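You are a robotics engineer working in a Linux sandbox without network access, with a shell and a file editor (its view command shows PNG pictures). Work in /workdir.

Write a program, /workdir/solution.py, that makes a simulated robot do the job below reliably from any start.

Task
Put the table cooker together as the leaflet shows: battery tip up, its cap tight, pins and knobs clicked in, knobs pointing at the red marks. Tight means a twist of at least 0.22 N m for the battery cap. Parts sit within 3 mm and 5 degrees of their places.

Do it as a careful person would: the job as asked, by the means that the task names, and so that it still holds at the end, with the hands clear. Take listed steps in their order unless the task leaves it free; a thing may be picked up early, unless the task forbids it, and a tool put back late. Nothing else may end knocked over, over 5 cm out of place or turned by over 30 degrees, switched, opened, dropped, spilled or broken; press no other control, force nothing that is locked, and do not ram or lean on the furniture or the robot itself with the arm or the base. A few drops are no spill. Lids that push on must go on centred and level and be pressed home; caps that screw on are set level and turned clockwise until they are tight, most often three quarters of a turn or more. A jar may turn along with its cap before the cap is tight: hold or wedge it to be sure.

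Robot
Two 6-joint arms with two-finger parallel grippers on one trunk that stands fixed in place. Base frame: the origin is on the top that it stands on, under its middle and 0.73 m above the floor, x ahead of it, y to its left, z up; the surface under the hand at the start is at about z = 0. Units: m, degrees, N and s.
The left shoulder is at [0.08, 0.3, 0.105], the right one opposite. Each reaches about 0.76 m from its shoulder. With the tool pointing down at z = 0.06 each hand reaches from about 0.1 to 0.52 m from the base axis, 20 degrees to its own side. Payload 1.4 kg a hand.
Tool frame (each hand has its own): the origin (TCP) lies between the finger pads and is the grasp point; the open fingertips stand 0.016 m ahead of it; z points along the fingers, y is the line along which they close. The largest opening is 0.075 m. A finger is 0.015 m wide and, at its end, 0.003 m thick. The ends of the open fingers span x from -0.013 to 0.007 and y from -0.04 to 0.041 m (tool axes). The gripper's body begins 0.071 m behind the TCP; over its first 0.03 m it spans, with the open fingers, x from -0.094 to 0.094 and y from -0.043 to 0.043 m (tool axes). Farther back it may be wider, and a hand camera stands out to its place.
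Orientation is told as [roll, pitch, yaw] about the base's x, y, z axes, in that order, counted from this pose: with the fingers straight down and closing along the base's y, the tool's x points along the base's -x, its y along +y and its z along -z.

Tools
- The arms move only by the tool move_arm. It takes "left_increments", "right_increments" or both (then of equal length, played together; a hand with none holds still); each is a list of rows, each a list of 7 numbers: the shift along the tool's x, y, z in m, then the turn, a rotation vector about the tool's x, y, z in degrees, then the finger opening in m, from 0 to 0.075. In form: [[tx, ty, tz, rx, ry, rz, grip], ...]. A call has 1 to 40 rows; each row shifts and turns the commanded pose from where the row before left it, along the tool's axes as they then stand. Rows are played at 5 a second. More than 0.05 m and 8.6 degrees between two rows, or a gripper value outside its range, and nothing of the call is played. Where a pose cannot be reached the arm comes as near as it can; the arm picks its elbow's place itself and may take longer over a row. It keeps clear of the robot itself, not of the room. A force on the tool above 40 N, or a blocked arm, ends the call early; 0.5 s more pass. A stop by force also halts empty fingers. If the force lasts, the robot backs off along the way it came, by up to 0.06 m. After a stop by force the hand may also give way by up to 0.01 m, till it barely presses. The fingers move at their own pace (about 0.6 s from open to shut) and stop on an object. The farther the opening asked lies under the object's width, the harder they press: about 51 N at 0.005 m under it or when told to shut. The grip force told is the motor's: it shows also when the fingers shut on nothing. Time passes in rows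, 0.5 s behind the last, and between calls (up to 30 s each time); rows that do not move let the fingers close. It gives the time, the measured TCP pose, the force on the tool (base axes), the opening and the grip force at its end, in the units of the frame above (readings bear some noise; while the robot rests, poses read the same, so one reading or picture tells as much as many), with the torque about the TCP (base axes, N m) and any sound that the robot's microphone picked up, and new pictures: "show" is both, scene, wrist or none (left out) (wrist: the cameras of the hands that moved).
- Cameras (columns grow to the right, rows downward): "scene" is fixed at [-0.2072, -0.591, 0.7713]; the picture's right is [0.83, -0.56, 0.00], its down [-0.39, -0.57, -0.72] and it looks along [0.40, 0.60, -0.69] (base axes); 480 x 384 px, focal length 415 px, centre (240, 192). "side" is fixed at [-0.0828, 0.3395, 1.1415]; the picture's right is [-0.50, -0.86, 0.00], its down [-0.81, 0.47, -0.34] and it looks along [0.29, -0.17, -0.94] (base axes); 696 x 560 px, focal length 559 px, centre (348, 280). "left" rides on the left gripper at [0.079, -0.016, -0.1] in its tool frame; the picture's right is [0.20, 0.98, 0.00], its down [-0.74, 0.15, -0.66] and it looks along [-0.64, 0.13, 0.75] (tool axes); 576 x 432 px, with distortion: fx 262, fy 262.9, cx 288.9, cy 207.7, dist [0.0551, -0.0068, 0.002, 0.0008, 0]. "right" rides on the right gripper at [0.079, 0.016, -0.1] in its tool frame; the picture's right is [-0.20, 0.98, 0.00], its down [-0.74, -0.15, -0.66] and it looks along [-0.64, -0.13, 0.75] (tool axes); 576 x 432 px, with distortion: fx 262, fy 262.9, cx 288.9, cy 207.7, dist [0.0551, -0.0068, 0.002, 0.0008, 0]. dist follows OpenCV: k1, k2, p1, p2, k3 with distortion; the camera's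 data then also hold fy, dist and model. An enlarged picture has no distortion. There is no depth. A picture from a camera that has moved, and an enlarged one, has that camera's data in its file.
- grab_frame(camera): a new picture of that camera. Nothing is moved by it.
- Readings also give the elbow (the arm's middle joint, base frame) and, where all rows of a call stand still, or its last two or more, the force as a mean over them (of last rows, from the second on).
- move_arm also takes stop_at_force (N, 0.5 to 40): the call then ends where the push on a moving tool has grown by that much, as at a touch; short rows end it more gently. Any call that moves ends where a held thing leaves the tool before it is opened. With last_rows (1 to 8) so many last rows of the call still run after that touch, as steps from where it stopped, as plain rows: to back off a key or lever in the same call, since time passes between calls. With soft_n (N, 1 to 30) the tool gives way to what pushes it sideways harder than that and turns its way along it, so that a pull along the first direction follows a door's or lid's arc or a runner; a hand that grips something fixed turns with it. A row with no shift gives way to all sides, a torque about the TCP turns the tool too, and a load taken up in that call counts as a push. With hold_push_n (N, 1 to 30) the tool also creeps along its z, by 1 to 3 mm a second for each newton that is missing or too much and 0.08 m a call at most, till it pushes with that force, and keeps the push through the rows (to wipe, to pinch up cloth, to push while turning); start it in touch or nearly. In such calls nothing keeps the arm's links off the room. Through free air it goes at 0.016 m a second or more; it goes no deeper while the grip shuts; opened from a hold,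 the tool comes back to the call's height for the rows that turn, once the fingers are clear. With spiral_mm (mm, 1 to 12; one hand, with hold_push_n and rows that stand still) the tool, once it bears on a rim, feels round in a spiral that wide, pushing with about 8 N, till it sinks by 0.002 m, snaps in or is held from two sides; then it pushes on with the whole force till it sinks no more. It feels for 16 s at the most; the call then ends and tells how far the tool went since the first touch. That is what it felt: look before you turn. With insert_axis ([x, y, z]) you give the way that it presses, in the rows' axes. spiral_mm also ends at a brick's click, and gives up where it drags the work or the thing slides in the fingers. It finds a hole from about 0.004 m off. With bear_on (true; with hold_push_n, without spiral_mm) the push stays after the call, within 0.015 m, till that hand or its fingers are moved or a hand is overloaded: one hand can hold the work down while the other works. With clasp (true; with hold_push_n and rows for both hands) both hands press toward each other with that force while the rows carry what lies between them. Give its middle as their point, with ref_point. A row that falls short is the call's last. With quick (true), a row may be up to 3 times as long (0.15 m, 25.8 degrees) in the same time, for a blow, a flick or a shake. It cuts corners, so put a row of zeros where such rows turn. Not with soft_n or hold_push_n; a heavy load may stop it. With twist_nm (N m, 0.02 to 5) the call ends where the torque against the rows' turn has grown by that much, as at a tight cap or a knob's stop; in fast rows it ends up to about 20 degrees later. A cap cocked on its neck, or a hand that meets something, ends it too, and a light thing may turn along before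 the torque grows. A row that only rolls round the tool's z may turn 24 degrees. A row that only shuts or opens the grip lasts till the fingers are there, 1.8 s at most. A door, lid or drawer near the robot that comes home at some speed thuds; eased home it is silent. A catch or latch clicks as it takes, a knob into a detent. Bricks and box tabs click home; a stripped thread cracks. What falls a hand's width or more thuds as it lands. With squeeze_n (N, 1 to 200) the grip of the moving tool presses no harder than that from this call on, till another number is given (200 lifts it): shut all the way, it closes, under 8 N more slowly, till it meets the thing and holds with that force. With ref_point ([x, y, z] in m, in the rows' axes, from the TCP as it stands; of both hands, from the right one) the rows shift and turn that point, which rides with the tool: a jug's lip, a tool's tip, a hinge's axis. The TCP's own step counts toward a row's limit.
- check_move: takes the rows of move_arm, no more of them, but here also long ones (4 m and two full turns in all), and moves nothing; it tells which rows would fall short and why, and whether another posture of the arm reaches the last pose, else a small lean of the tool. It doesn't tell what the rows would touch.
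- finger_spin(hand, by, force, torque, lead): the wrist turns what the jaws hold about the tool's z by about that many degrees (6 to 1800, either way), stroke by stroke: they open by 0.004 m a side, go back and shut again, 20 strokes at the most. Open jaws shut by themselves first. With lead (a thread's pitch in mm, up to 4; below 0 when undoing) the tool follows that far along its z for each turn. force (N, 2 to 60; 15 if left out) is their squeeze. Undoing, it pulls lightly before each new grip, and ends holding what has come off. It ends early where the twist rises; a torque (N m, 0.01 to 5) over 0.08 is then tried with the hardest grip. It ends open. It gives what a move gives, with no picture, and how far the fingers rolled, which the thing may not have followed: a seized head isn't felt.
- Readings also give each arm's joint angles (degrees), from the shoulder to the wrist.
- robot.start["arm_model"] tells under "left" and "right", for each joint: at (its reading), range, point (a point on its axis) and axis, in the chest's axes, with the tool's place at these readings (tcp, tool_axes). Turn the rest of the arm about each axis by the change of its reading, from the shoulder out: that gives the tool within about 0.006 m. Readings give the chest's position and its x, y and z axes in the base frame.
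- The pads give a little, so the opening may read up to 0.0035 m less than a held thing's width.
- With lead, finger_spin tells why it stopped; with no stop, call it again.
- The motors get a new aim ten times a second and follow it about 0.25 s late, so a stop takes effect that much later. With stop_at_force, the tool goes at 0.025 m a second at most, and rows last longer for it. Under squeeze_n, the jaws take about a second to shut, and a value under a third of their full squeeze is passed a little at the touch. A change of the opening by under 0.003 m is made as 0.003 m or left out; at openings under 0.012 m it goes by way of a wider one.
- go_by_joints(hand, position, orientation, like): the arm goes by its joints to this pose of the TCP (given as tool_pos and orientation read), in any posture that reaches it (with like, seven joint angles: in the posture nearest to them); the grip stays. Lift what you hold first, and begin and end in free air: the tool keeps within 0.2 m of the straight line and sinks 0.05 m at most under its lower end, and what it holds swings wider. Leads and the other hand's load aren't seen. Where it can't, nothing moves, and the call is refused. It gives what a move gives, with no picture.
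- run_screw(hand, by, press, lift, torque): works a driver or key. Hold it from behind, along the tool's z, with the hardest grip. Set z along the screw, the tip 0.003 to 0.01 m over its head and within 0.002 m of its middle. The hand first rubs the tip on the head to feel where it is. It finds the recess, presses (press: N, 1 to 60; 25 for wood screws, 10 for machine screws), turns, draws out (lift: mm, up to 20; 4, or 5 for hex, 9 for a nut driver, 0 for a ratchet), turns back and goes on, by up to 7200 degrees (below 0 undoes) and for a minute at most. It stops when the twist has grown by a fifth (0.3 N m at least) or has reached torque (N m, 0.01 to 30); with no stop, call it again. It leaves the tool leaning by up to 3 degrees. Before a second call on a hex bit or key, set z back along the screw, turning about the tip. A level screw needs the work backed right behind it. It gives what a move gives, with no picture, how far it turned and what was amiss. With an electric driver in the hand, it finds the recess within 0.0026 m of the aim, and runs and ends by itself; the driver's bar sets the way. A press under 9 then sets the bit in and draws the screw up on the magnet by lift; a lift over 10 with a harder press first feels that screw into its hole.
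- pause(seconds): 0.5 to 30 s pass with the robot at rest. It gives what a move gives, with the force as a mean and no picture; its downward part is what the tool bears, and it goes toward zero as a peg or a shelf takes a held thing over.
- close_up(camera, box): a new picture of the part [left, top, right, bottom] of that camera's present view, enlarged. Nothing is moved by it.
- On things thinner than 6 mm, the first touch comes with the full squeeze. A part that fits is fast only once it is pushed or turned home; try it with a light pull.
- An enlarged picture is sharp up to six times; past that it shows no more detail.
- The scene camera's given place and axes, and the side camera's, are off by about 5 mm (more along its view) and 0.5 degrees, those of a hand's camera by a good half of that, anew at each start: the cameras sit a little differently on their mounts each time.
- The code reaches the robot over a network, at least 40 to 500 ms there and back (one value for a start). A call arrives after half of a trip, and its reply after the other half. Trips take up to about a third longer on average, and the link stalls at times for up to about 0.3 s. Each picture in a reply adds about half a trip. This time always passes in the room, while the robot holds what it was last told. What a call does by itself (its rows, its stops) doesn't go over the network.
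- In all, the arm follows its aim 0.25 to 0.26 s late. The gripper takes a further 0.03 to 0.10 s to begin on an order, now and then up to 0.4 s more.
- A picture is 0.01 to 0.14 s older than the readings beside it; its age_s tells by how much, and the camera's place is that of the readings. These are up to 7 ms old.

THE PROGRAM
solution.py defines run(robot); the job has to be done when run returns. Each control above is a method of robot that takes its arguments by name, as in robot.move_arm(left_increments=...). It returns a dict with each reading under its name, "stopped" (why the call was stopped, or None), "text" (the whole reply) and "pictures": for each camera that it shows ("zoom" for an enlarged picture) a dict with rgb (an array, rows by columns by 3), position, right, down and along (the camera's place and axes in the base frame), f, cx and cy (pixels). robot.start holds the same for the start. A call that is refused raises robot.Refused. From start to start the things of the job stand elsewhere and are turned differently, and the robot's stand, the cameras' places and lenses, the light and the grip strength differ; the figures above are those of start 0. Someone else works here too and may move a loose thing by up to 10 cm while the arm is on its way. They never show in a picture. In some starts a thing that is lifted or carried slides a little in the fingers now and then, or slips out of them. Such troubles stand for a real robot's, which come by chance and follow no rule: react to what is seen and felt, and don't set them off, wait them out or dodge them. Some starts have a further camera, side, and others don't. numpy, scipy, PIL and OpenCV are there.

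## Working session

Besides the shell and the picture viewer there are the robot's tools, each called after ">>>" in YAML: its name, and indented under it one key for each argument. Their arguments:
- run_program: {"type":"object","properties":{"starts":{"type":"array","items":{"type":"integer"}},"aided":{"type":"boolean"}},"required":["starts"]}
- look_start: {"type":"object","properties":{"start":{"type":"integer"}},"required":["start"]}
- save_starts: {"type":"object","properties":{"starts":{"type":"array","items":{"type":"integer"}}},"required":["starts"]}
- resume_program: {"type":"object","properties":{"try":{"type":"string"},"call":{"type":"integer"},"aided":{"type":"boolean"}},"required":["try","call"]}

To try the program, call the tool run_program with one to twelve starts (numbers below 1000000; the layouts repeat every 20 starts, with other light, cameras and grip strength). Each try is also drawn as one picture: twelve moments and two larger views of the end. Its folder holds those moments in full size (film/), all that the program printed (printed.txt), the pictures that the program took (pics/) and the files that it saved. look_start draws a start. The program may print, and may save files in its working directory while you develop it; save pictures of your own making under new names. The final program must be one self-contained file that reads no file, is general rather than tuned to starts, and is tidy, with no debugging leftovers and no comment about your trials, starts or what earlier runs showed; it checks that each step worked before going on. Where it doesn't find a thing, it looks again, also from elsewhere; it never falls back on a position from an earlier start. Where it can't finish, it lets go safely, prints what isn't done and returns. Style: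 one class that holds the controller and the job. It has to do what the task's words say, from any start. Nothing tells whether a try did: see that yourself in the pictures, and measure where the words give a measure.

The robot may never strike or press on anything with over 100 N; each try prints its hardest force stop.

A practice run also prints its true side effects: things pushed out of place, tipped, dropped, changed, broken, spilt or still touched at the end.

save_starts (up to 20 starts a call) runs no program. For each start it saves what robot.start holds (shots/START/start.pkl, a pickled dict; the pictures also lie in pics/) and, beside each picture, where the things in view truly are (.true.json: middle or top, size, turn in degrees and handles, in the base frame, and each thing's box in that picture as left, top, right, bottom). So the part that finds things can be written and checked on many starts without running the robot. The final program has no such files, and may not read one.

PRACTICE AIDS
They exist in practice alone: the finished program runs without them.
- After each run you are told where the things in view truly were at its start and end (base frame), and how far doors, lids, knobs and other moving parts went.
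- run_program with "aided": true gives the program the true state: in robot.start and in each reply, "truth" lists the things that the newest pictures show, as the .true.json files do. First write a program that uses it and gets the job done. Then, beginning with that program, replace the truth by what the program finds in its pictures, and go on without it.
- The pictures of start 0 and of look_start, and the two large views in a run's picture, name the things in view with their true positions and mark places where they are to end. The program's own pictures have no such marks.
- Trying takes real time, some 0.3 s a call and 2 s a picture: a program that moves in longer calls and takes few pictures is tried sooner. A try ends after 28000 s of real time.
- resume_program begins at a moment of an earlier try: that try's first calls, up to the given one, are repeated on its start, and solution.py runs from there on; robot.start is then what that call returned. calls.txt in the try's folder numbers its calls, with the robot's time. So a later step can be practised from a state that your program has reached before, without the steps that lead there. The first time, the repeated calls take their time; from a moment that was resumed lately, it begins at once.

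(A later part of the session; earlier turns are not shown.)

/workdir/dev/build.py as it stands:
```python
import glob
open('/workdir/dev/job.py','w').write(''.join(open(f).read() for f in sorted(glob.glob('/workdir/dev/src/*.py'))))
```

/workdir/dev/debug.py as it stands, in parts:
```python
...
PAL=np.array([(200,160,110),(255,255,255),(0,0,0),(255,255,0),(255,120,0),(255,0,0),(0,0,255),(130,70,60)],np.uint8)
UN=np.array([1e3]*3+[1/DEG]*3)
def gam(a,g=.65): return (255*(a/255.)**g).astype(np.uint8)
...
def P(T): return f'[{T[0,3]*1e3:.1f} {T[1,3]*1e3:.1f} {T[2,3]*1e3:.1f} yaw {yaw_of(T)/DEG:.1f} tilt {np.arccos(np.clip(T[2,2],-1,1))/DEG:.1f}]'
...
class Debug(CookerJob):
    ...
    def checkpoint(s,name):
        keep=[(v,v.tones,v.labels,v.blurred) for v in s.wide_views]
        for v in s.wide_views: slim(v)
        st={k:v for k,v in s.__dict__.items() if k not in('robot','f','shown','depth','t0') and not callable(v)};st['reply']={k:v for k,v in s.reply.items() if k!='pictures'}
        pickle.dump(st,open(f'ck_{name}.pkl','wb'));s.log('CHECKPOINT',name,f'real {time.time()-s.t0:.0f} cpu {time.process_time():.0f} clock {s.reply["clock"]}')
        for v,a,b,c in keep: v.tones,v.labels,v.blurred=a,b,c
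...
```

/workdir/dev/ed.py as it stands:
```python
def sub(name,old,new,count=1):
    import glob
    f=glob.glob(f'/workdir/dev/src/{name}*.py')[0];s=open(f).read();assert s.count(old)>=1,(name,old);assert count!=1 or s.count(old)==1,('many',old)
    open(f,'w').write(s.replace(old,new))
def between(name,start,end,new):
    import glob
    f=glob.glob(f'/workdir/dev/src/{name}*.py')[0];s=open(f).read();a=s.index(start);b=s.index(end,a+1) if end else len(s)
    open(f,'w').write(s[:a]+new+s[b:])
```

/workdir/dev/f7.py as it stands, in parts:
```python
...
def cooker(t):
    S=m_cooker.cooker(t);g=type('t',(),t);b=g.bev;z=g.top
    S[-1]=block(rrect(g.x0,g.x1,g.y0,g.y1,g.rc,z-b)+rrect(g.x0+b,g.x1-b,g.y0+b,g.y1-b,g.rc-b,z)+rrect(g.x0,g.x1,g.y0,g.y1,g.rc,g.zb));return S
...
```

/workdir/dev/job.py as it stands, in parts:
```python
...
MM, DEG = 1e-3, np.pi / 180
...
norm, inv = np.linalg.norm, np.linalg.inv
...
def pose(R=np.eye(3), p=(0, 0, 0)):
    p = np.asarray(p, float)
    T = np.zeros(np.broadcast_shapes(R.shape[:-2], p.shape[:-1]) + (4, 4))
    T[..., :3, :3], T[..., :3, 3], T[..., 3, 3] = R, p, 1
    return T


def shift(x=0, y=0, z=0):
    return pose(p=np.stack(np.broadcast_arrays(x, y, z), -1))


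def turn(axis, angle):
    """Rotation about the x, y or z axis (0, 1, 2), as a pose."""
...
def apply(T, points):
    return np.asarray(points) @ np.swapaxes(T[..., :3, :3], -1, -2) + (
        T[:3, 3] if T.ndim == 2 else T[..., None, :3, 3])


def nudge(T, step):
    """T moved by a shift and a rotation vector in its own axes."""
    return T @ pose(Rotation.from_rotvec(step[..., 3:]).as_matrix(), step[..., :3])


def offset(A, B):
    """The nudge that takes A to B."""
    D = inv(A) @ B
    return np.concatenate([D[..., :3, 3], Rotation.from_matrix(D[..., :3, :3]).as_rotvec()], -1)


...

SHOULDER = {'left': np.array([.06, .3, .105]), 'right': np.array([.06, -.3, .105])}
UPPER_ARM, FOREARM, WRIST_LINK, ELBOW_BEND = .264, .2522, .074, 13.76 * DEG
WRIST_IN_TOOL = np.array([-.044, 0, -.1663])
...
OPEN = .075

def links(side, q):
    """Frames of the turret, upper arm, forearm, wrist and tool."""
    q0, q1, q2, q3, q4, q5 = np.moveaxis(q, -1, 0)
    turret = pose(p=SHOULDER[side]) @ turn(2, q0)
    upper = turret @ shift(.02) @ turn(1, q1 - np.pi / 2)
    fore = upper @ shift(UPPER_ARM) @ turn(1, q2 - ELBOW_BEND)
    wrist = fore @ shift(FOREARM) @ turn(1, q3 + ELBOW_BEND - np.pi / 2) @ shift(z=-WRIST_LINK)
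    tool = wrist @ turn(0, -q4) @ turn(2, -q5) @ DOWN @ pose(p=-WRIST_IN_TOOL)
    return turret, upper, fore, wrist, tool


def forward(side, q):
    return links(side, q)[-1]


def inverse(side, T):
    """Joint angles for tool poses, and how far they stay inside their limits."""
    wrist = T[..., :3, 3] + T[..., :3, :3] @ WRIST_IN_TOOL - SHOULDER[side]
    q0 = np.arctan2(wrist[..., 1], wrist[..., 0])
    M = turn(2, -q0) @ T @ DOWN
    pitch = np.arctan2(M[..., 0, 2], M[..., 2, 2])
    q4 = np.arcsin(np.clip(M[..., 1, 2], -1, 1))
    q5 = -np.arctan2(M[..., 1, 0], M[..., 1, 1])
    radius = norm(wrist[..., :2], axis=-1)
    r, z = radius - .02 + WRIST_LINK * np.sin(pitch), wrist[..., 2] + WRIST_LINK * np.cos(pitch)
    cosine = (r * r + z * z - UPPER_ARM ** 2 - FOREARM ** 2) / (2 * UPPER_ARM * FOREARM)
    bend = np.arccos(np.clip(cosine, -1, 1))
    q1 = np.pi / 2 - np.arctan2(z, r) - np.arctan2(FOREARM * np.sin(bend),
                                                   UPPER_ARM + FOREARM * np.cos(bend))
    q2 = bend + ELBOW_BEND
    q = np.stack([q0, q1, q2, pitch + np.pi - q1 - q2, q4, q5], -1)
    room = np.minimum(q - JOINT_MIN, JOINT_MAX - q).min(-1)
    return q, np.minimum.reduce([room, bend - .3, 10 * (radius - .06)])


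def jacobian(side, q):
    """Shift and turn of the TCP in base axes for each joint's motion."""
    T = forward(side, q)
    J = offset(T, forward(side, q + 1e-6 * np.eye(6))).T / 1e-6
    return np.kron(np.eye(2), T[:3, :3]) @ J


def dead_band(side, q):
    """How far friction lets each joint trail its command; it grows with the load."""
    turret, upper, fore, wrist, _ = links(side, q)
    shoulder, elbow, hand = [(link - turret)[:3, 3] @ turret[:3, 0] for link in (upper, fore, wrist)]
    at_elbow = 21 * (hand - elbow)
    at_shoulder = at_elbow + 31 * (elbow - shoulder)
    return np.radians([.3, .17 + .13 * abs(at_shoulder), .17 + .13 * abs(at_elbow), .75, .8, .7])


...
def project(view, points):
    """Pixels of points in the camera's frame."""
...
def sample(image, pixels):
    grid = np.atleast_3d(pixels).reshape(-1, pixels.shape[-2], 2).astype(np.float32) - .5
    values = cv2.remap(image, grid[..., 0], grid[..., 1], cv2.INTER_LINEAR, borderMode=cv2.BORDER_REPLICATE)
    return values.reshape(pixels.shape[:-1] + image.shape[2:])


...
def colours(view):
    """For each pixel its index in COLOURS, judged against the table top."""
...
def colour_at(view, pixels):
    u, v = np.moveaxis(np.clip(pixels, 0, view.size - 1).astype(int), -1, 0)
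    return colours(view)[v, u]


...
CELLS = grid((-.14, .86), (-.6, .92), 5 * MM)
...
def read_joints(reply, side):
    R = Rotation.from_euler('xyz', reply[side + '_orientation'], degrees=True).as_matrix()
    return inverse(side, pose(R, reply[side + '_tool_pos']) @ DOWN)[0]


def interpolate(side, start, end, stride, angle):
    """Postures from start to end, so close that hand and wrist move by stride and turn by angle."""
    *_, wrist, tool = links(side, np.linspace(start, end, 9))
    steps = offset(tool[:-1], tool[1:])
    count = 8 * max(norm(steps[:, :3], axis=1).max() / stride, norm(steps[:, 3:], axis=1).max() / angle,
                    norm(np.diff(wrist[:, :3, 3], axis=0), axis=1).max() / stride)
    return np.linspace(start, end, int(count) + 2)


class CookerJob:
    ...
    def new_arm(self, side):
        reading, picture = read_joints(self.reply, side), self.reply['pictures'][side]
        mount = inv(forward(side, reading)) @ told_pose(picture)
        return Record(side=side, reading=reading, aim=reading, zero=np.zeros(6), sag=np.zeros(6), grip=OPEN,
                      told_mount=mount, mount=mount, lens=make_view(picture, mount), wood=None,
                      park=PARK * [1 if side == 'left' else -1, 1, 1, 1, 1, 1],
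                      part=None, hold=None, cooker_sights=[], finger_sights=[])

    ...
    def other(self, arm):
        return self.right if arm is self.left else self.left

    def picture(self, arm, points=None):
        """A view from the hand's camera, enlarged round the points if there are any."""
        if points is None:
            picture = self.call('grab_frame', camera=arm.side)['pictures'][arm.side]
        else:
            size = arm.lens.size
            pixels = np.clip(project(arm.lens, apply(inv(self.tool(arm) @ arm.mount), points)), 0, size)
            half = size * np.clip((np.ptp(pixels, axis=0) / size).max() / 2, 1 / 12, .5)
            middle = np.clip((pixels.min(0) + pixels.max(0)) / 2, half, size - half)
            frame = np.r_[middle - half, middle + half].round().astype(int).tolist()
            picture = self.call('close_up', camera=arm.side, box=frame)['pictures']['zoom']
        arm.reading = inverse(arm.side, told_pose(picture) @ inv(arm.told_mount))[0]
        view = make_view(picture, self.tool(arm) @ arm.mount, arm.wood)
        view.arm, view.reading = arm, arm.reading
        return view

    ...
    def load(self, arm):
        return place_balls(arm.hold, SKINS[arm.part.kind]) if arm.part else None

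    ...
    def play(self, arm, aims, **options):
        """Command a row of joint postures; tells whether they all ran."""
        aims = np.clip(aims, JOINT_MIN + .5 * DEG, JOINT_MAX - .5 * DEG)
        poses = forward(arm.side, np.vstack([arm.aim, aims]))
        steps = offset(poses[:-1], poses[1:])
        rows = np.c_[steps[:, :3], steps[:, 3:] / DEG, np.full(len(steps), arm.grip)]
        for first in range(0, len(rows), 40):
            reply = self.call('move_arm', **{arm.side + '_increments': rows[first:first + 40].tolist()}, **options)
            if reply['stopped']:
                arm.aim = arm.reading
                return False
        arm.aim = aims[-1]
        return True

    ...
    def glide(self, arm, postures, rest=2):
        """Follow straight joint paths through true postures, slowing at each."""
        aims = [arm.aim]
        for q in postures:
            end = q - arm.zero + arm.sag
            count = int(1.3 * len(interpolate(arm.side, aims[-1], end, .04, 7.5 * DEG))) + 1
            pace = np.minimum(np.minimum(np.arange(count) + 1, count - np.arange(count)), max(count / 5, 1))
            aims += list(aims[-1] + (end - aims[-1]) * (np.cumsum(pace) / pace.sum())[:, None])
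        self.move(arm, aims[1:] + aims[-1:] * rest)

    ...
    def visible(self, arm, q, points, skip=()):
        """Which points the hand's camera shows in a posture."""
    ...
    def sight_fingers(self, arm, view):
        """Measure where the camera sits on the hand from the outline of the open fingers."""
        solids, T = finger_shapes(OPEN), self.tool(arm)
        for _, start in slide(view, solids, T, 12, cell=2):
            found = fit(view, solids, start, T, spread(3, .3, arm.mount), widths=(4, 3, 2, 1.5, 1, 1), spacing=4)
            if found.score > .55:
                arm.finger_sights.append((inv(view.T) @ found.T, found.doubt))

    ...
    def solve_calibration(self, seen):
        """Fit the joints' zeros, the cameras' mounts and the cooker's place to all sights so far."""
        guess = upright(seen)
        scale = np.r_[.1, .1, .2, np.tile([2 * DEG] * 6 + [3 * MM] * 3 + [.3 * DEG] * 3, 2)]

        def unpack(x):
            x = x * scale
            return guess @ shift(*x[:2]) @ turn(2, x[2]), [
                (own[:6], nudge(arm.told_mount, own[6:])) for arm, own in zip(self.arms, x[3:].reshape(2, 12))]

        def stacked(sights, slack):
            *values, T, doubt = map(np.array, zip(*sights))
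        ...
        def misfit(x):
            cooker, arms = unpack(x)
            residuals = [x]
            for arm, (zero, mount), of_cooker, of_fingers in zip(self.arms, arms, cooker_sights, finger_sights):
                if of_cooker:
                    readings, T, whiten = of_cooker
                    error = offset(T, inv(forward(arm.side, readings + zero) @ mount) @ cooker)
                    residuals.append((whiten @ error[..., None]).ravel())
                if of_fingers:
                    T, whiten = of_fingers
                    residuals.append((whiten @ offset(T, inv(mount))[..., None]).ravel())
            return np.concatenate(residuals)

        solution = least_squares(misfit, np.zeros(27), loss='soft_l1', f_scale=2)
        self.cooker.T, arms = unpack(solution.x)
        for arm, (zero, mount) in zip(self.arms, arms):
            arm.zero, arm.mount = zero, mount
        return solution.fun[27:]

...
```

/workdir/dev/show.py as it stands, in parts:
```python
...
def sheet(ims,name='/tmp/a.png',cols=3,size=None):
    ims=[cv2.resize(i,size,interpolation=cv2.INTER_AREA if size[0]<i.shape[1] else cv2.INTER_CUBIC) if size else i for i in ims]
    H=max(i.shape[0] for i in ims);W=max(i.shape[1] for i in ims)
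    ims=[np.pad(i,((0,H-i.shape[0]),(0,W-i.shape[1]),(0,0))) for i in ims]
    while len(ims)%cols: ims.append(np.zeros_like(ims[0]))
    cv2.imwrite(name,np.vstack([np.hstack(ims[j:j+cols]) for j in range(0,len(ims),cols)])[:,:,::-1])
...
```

View /workdir/start0/pics/000_side.png

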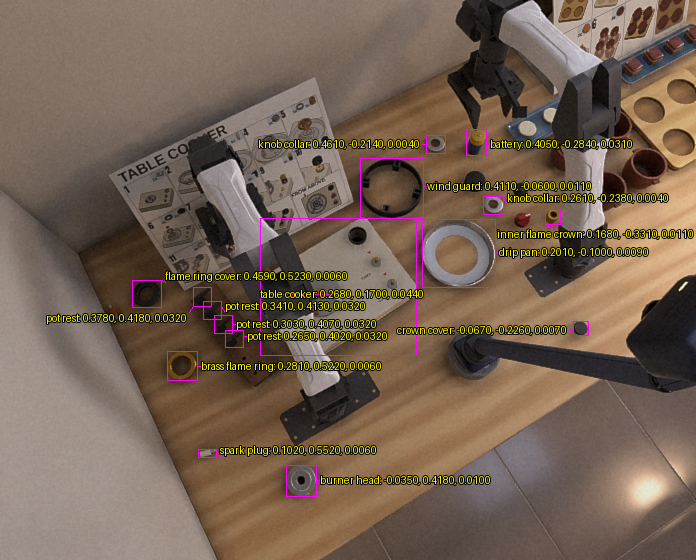

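View /workdir/start0/pics/000_scene.png

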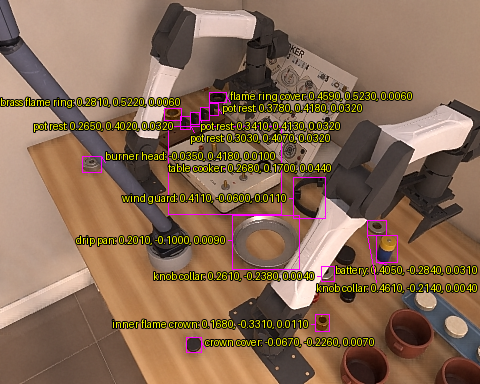

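```bash
cd /workdir/dev; cat > /tmp/e.py <<'EOF'
import sys;sys.path.insert(0,'/workdir/dev')
from ed import *
import re,glob
sub('1',"SHOULDER = {'left': np.array([.06, .3, .105]), 'right': np.array([.06, -.3, .105])}","SHOULDER = {'left': shift(.06, .3, .105), 'right': shift(.06, -.3, .105)}")
sub('1',"def links(side, q):","def links(root, q):")
sub('1',"turret = pose(p=SHOULDER[side]) @ turn(2, q0)","turret = root @ turn(2, q0)")
sub('1',"""def forward(side, q):
    return links(side, q)[-1]""","""def forward(root, q):
    return links(root, q)[-1]""")
sub('1',"def inverse(side, T):","def inverse(root, T):")
sub('1',"    wrist = T[..., :3, 3] + T[..., :3, :3] @ WRIST_IN_TOOL - SHOULDER[side]\n","    T = inv(root) @ T\n    wrist = T[..., :3, 3] + T[..., :3, :3] @ WRIST_IN_TOOL\n")
between('1',"def jacobian(side","    return np.kron",'''def jacobian(root, q):
    """Shift and turn of the TCP in base axes for each joint's motion."""
    T = forward(root, q)
    J = offset(T, forward(root, q + 1e-6 * np.eye(6))).T / 1e-6
''')
sub('1',"def dead_band(side, q):","def dead_band(q):")
sub('1',"wrist, _ = links(side, q)","wrist, _ = links(np.eye(4), q)")
sub('6',"return inverse(side, pose(R","return inverse(SHOULDER[side], pose(R")
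sub('6',"def interpolate(side, start","def interpolate(start")
sub('6',"links(side, np.linspace","links(np.eye(4), np.linspace")
sub('6',"interpolate(arm.side, ","interpolate(",2)
sub('6',"inv(forward(side, reading))","inv(forward(SHOULDER[side], reading))")
sub('6',"told_mount=mount, mount=mount,","told_root=SHOULDER[side], root=SHOULDER[side], told_mount=mount, mount=mount,\n                     ")
sub('6',"inverse(arm.side, told_pose","inverse(arm.told_root, told_pose")
sub('6',"forward(arm.side, np.vstack([arm.aim","forward(arm.told_root, np.vstack([arm.aim")
for n in '67':
    f=glob.glob(f'src/{n}*.py')[0];s=open(f).read()
    s=re.sub(r'(forward|inverse|links)\(arm\.side',r'\1(arm.root',s);open(f,'w').write(s)
sub('7',"np.tile([2 * DEG] * 6 + [3 * MM] * 3 + [.3 * DEG] * 3, 2)]","np.tile(np.repeat([2 * DEG, 3 * MM, .3 * DEG, 2 * MM, .6 * DEG], [6, 3, 3, 1, 2]), 2)]")
sub('7',"""                (own[:6], nudge(arm.told_mount, own[6:])) for arm, own in zip(self.arms, x[3:].reshape(2, 12))]""",
"""                (own[:6], nudge(arm.told_mount, own[6:12]), nudge(arm.told_root, np.r_[0, 0, own[12:], 0]))
                for arm, own in zip(self.arms, x[3:].reshape(2, -1))]""")
sub('7',"for arm, (zero, mount), of_cooker","for arm, (zero, mount, root), of_cooker")
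sub('7',"inv(forward(arm.root, readings + zero)","inv(forward(root, readings + zero)")
sub('7',"np.zeros(27)","0 * scale")
sub('7',"""        for arm, (zero, mount) in zip(self.arms, arms):
            arm.zero, arm.mount = zero, mount
        return solution.fun[27:]""","""        for arm, geometry in zip(self.arms, arms):
            arm.zero, arm.mount, arm.root = geometry
        return solution.fun[len(scale):]""")
sub('7',"the joints' zeros, the cameras' mounts and","the joints' zeros, the mounts of cameras and arms and")
sub('7',"if found.score > .55:\n                arm.finger","if found.score > .65:\n                arm.finger")
EOF
python /tmp/e.py; python build.py; grep -n "side" job.py | grep -v "inside\|outside\|aside\|alongside\|sides\|sideways"; ls ../runs/ | tail -8; cat ../shots/0/pics/*side*.true.json | head -c 1500; cat show.py
cat > /tmp/t.py <<'EOF'
import sys,os,glob,json;sys.path.insert(0,'/workdir/dev');os.chdir('/tmp')
from debug import *
for d in sorted(glob.glob('/workdir/runs/011_*')):
    j=load(d+'/ck_views.pkl');s=d.split('start')[1]
    for a in j.arms: a.told_root=a.root=SHOULDER[a.side]
    r=j.solve_calibration(j.cooker.T)
    for v in j.wide_views: v.T=forward(v.arm.root,v.reading+v.arm.zero)@v.arm.mount
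    t=[x for f in glob.glob(f'/workdir/shots/{s}/pics/*scene*.true.json') for x in (lambda J:J if isinstance(J,list) else J['things'])(json.load(open(f))) if 'cooker' in x['name']][0]
    print(s,P(j.cooker.T),np.sqrt((r*r).mean()),apply(j.cooker.T,[.011,-.042,0]),t,[offset(a.told_root,a.root)*UN for a in j.arms])
    j.checkpoint('v'+s)
EOF
python /tmp/t.py
```

```text
755:def read_joints(reply, side):
756:    R = Rotation.from_euler('xyz', reply[side + '_orientation'], degrees=True).as_matrix()
757:    return inverse(SHOULDER[side], pose(R, reply[side + '_tool_pos']) @ DOWN)[0]
775:        self.arms = [self.new_arm(side) for side in SHOULDER]
784:    def new_arm(self, side):
785:        reading, picture = read_joints(self.reply, side), self.reply['pictures'][side]
786:        mount = inv(forward(SHOULDER[side], reading)) @ told_pose(picture)
787:        return Record(side=side, reading=reading, aim=reading, zero=np.zeros(6), sag=np.zeros(6), grip=OPEN,
788:                      told_root=SHOULDER[side], root=SHOULDER[side], told_mount=mount, mount=mount,
790:                      park=PARK * [1 if side == 'left' else -1, 1, 1, 1, 1, 1],
800:                arm.reading = read_joints(reply, arm.side)
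810:        return self.reply[arm.side + '_opening']
818:            picture = self.call('grab_frame', camera=arm.side)['pictures'][arm.side]
825:            picture = self.call('close_up', camera=arm.side, box=frame)['pictures']['zoom']
901:            reply = self.call('move_arm', **{arm.side + '_increments': rows[first:first + 40].tolist()}, **options)
910:            raise RuntimeError(f'the {arm.side} arm was stopped: {self.reply["stopped"]}')
960:        raise RuntimeError(f'no free way for the {arm.side} arm')
1025:        for camera in ('scene', 'side'):
1055:            raise RuntimeError(f'the {arm.side} camera cannot make out the cooker')
010_start13
010_start16
010_start2
010_start8
011_start0
011_start19
011_start3
011_start5
{"time_s": 0.0, "things": [{"name": "table cooker", "centre": [0.268, 0.17, 0.044], "size": [0.27, 0.222, 0.087], "yaw": -87.0, "tilt": 0, "foot_top_z": [0.0, 0.087], "box": [260, 218, 416, 355]}, {"name": "drip pan", "centre": [0.201, -0.1, 0.009], "size": [0.159, 0.159, 0.018], "yaw": -94.0, "tilt": 0, "foot_top_z": [0.0, 0.018], "box": [422, 219, 495, 287]}, {"name": "burner head", "centre": [-0.035, 0.418, 0.01], "size": [0.056, 0.056, 0.02], "yaw": 75.0, "tilt": 0, "foot_top_z": [0.0, 0.02], "box": [286, 465, 316, 496]}, {"name": "inner flame crown", "centre": [0.168, -0.331, 0.011], "size": [0.026, 0.026, 0.022], "yaw": -174.0, "tilt": 0, "foot_top_z": [0.0, 0.022], "box": [545, 209, 560, 224]}, {"name": "brass flame ring", "centre": [0.281, 0.522, 0.006], "size": [0.058, 0.057, 0.012], "yaw": 103.0, "tilt": 0, "foot_top_z": [0.0, 0.012], "box": [167, 351, 197, 380]}, {"name": "flame ring cover", "centre": [0.459, 0.523, 0.006], "size": [0.059, 0.058, 0.012], "yaw": 173.0, "tilt": 0, "foot_top_z": [0.0, 0.012], "box": [132, 280, 161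, 307]}, {"name": "crown cover", "centre": [-0.067, -0.226, 0.007], "size": [0.029, 0.029, 0.014], "yaw": 153.0, "tilt": 0, "foot_top_z": [0.0, 0.014], "box": [573, 321, 588, 335]}, {"name": "wind guard", "centre": [0.411, -0.06, 0.011], "size": [0.141, 0.141, 0.022], "yaw": -89.0, "tilt": 0, "foot_top_z": [0.0, 0.022], "box": [360, 158, 423, 218]}, {"name": "pot rest", "centre": [0.378, 0.418, 0.032], "size": [0.04, 0.006, 0.056], "yaw": -82import cv2,numpy as np
def sheet(ims,name='/tmp/a.png',cols=3,size=None):
    ims=[cv2.resize(i,size,interpolation=cv2.INTER_AREA if size[0]<i.shape[1] else cv2.INTER_CUBIC) if size else i for i in ims]
    H=max(i.shape[0] for i in ims);W=max(i.shape[1] for i in ims)
    ims=[np.pad(i,((0,H-i.shape[0]),(0,W-i.shape[1]),(0,0))) for i in ims]
    while len(ims)%cols: ims.append(np.zeros_like(ims[0]))
    cv2.imwrite(name,np.vstack([np.hstack(ims[j:j+cols]) for j in range(0,len(ims),cols)])[:,:,::-1])
from kin import *
def rectify(pic,T,o,a,b,ra,rb,s=4,grid=10,gamma=.6):
    """T: frame in camera; plane o + u a + v b (mm); u to the right, v upward"""
    u=np.arange(ra[0]*s,ra[1]*s)/s;v=np.arange(rb[1]*s,rb[0]*s,-1)/s;U,V=np.meshgrid(u,v)
    X=(np.array(o)+U[...,None]*a+V[...,None]*b)*1e-3;uv=project(pic,apply(T,X)).astype(np.float32)-.5
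    im=cv2.remap((255*(pic['rgb']/255.)**gamma).astype(np.uint8),uv[...,0],uv[...,1],cv2.INTER_CUBIC);ov=im.copy()
    for x in range(int(np.ceil(ra[0]/grid))*grid,ra[1],grid):
        c=int((x-ra[0])*s);cv2.line(ov,(c,0),(c,9999),(255,0,0) if x==0 else(0,255,255),1);cv2.putText(im,str(x),(c+1,12),0,.35,(255,0,0))
    for y in range(int(np.ceil(rb[0]/grid))*grid,rb[1],grid):
        c=int((rb[1]-y)*s);cv2.line(ov,(0,c),(9999,c),(255,0,0) if y==0 else(0,255,255),1);cv2.putText(im,str(y),(1,c-1),0,.35,(255,0,0))
    return cv2.addWeighted(im,.7,ov,.3,0)
0 [248.5 210.5 0.0 yaw 1.8 tilt 0.0] 1.3818644014047765 [0.26 0.17 0.  ] {'name': 'table cooker', 'centre': [0.268, 0.17, 0.044], 'size': [0.27, 0.222, 0.087], 'yaw': -87.0, 'tilt': 0, 'foot_top_z': [0.0, 0.087], 'box': [168, 126, 281, 214]} [array([ 0.  ,  0.  , -2.64, -0.28, -0.37,  0.  ]), array([ 0.  ,  0.  , -1.57, -0.03, -0.4 ,  0.  ])]
19 [274.8 205.6 0.0 yaw 0.1 tilt 0.0] 1.967602749545844 [0.29 0.16 0.  ] {'name': 'table cooker', 'centre': [0.28, 0.162, 0.044], 'size': [0.27, 0.222, 0.087], 'yaw': -90.0, 'tilt': 0, 'foot_top_z': [0.0, 0.087], 'box': [167, 170, 266, 244]} [array([ 0.  ,  0.  , -0.64,  0.3 , -0.81,  0.  ]), array([ 0.  ,  0.  ,  1.23, -0.06, -0.91,  0.  ])]
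3 [286.0 167.9 0.0 yaw 3.8 tilt 0.0] 2.4486371031944105 [0.3  0.13 0.  ] {'name': 'table cooker', 'centre': [0.298, 0.128, 0.044], 'size': [0.27, 0.222, 0.087], 'yaw': -86.0, 'tilt': 0, 'foot_top_z': [0.0, 0.087], 'box': [186, 129, 271, 192]} [array([ 0.  ,  0.  , -7.42, -0.  , -0.14,  0.  ]), array([ 0.  ,  0.  , -4.1 ,  0.17, -0.54,  0.  ])]
5 [366.9 169.4 0.0 yaw -3.8 tilt 0.0] 1.5779242024050677 [0.38 0.13 0.  ] {'name': 'table cooker', 'centre': [0.376, 0.13, 0.044], 'size': [0.27, 0.222, 0.087], 'yaw': -93.0, 'tilt': 0, 'foot_top_z': [0.0, 0.087], 'box': [190, 133, 277, 212]} [array([ 0.  ,  0.  ,  0.67, -0.05,  0.16,  0.  ]), array([ 0.  ,  0.  , -2.95, -0.45, -0.6 ,  0.  ])]
```

```bash
cd /workdir/dev; cat > /tmp/t.py <<'EOF'
import sys,os,glob,json;sys.path.insert(0,'/workdir/dev');os.chdir('/tmp')
from debug import *
from show import sheet
ims=[]
for s in (0,3,5,19):
    j=load(f'/tmp/ck_v{s}.pkl');C=CELLS.reshape(-1,3);acc=np.zeros((len(C),3));w=np.zeros(len(C));wood=w.copy();t=time.time()
    for v in j.wide_views:
        j.other(v.arm).reading=j.other(v.arm).park;v.arm.grip=OPEN
        m=j.visible(v.arm,v.reading+v.arm.zero,C);px=project(v,apply(inv(v.T),C))
        d=C-v.T[:3,3];k=m*(-d[:,2]/norm(d,axis=1)**3)**2
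        acc+=k[:,None]*sample(v.rgb,px.reshape(*CELLS.shape[:2],2)).reshape(-1,3);w+=k;wood+=k*(colour_at(v,px)==0)
    print(time.time()-t)
    f=lambda a:cv2.resize(a.reshape(*CELLS.shape[:2],-1)[::-1,::-1].astype(np.uint8),None,fx=2,fy=2,interpolation=0)
    ims+=[gam(f(acc/(w[:,None]+1e-9))),f(np.c_[255*wood/(w+1e-9),255*wood/(w+1e-9),255*(w>0)])]
sheet(ims[::2]+ims[1::2],'/tmp/a.png',4,(456,300))
j=load('/tmp/ck_v3.pkl');sheet([np.vstack([gam(v.rgb),PAL[colours(v)]]) for v in j.wide_views[2::2][:12]],'/tmp/b.png',6,(300,450))
EOF
python /tmp/t.py
```

```text
2.0796451568603516
1.838090181350708
1.8084821701049805
1.7523276805877686
```

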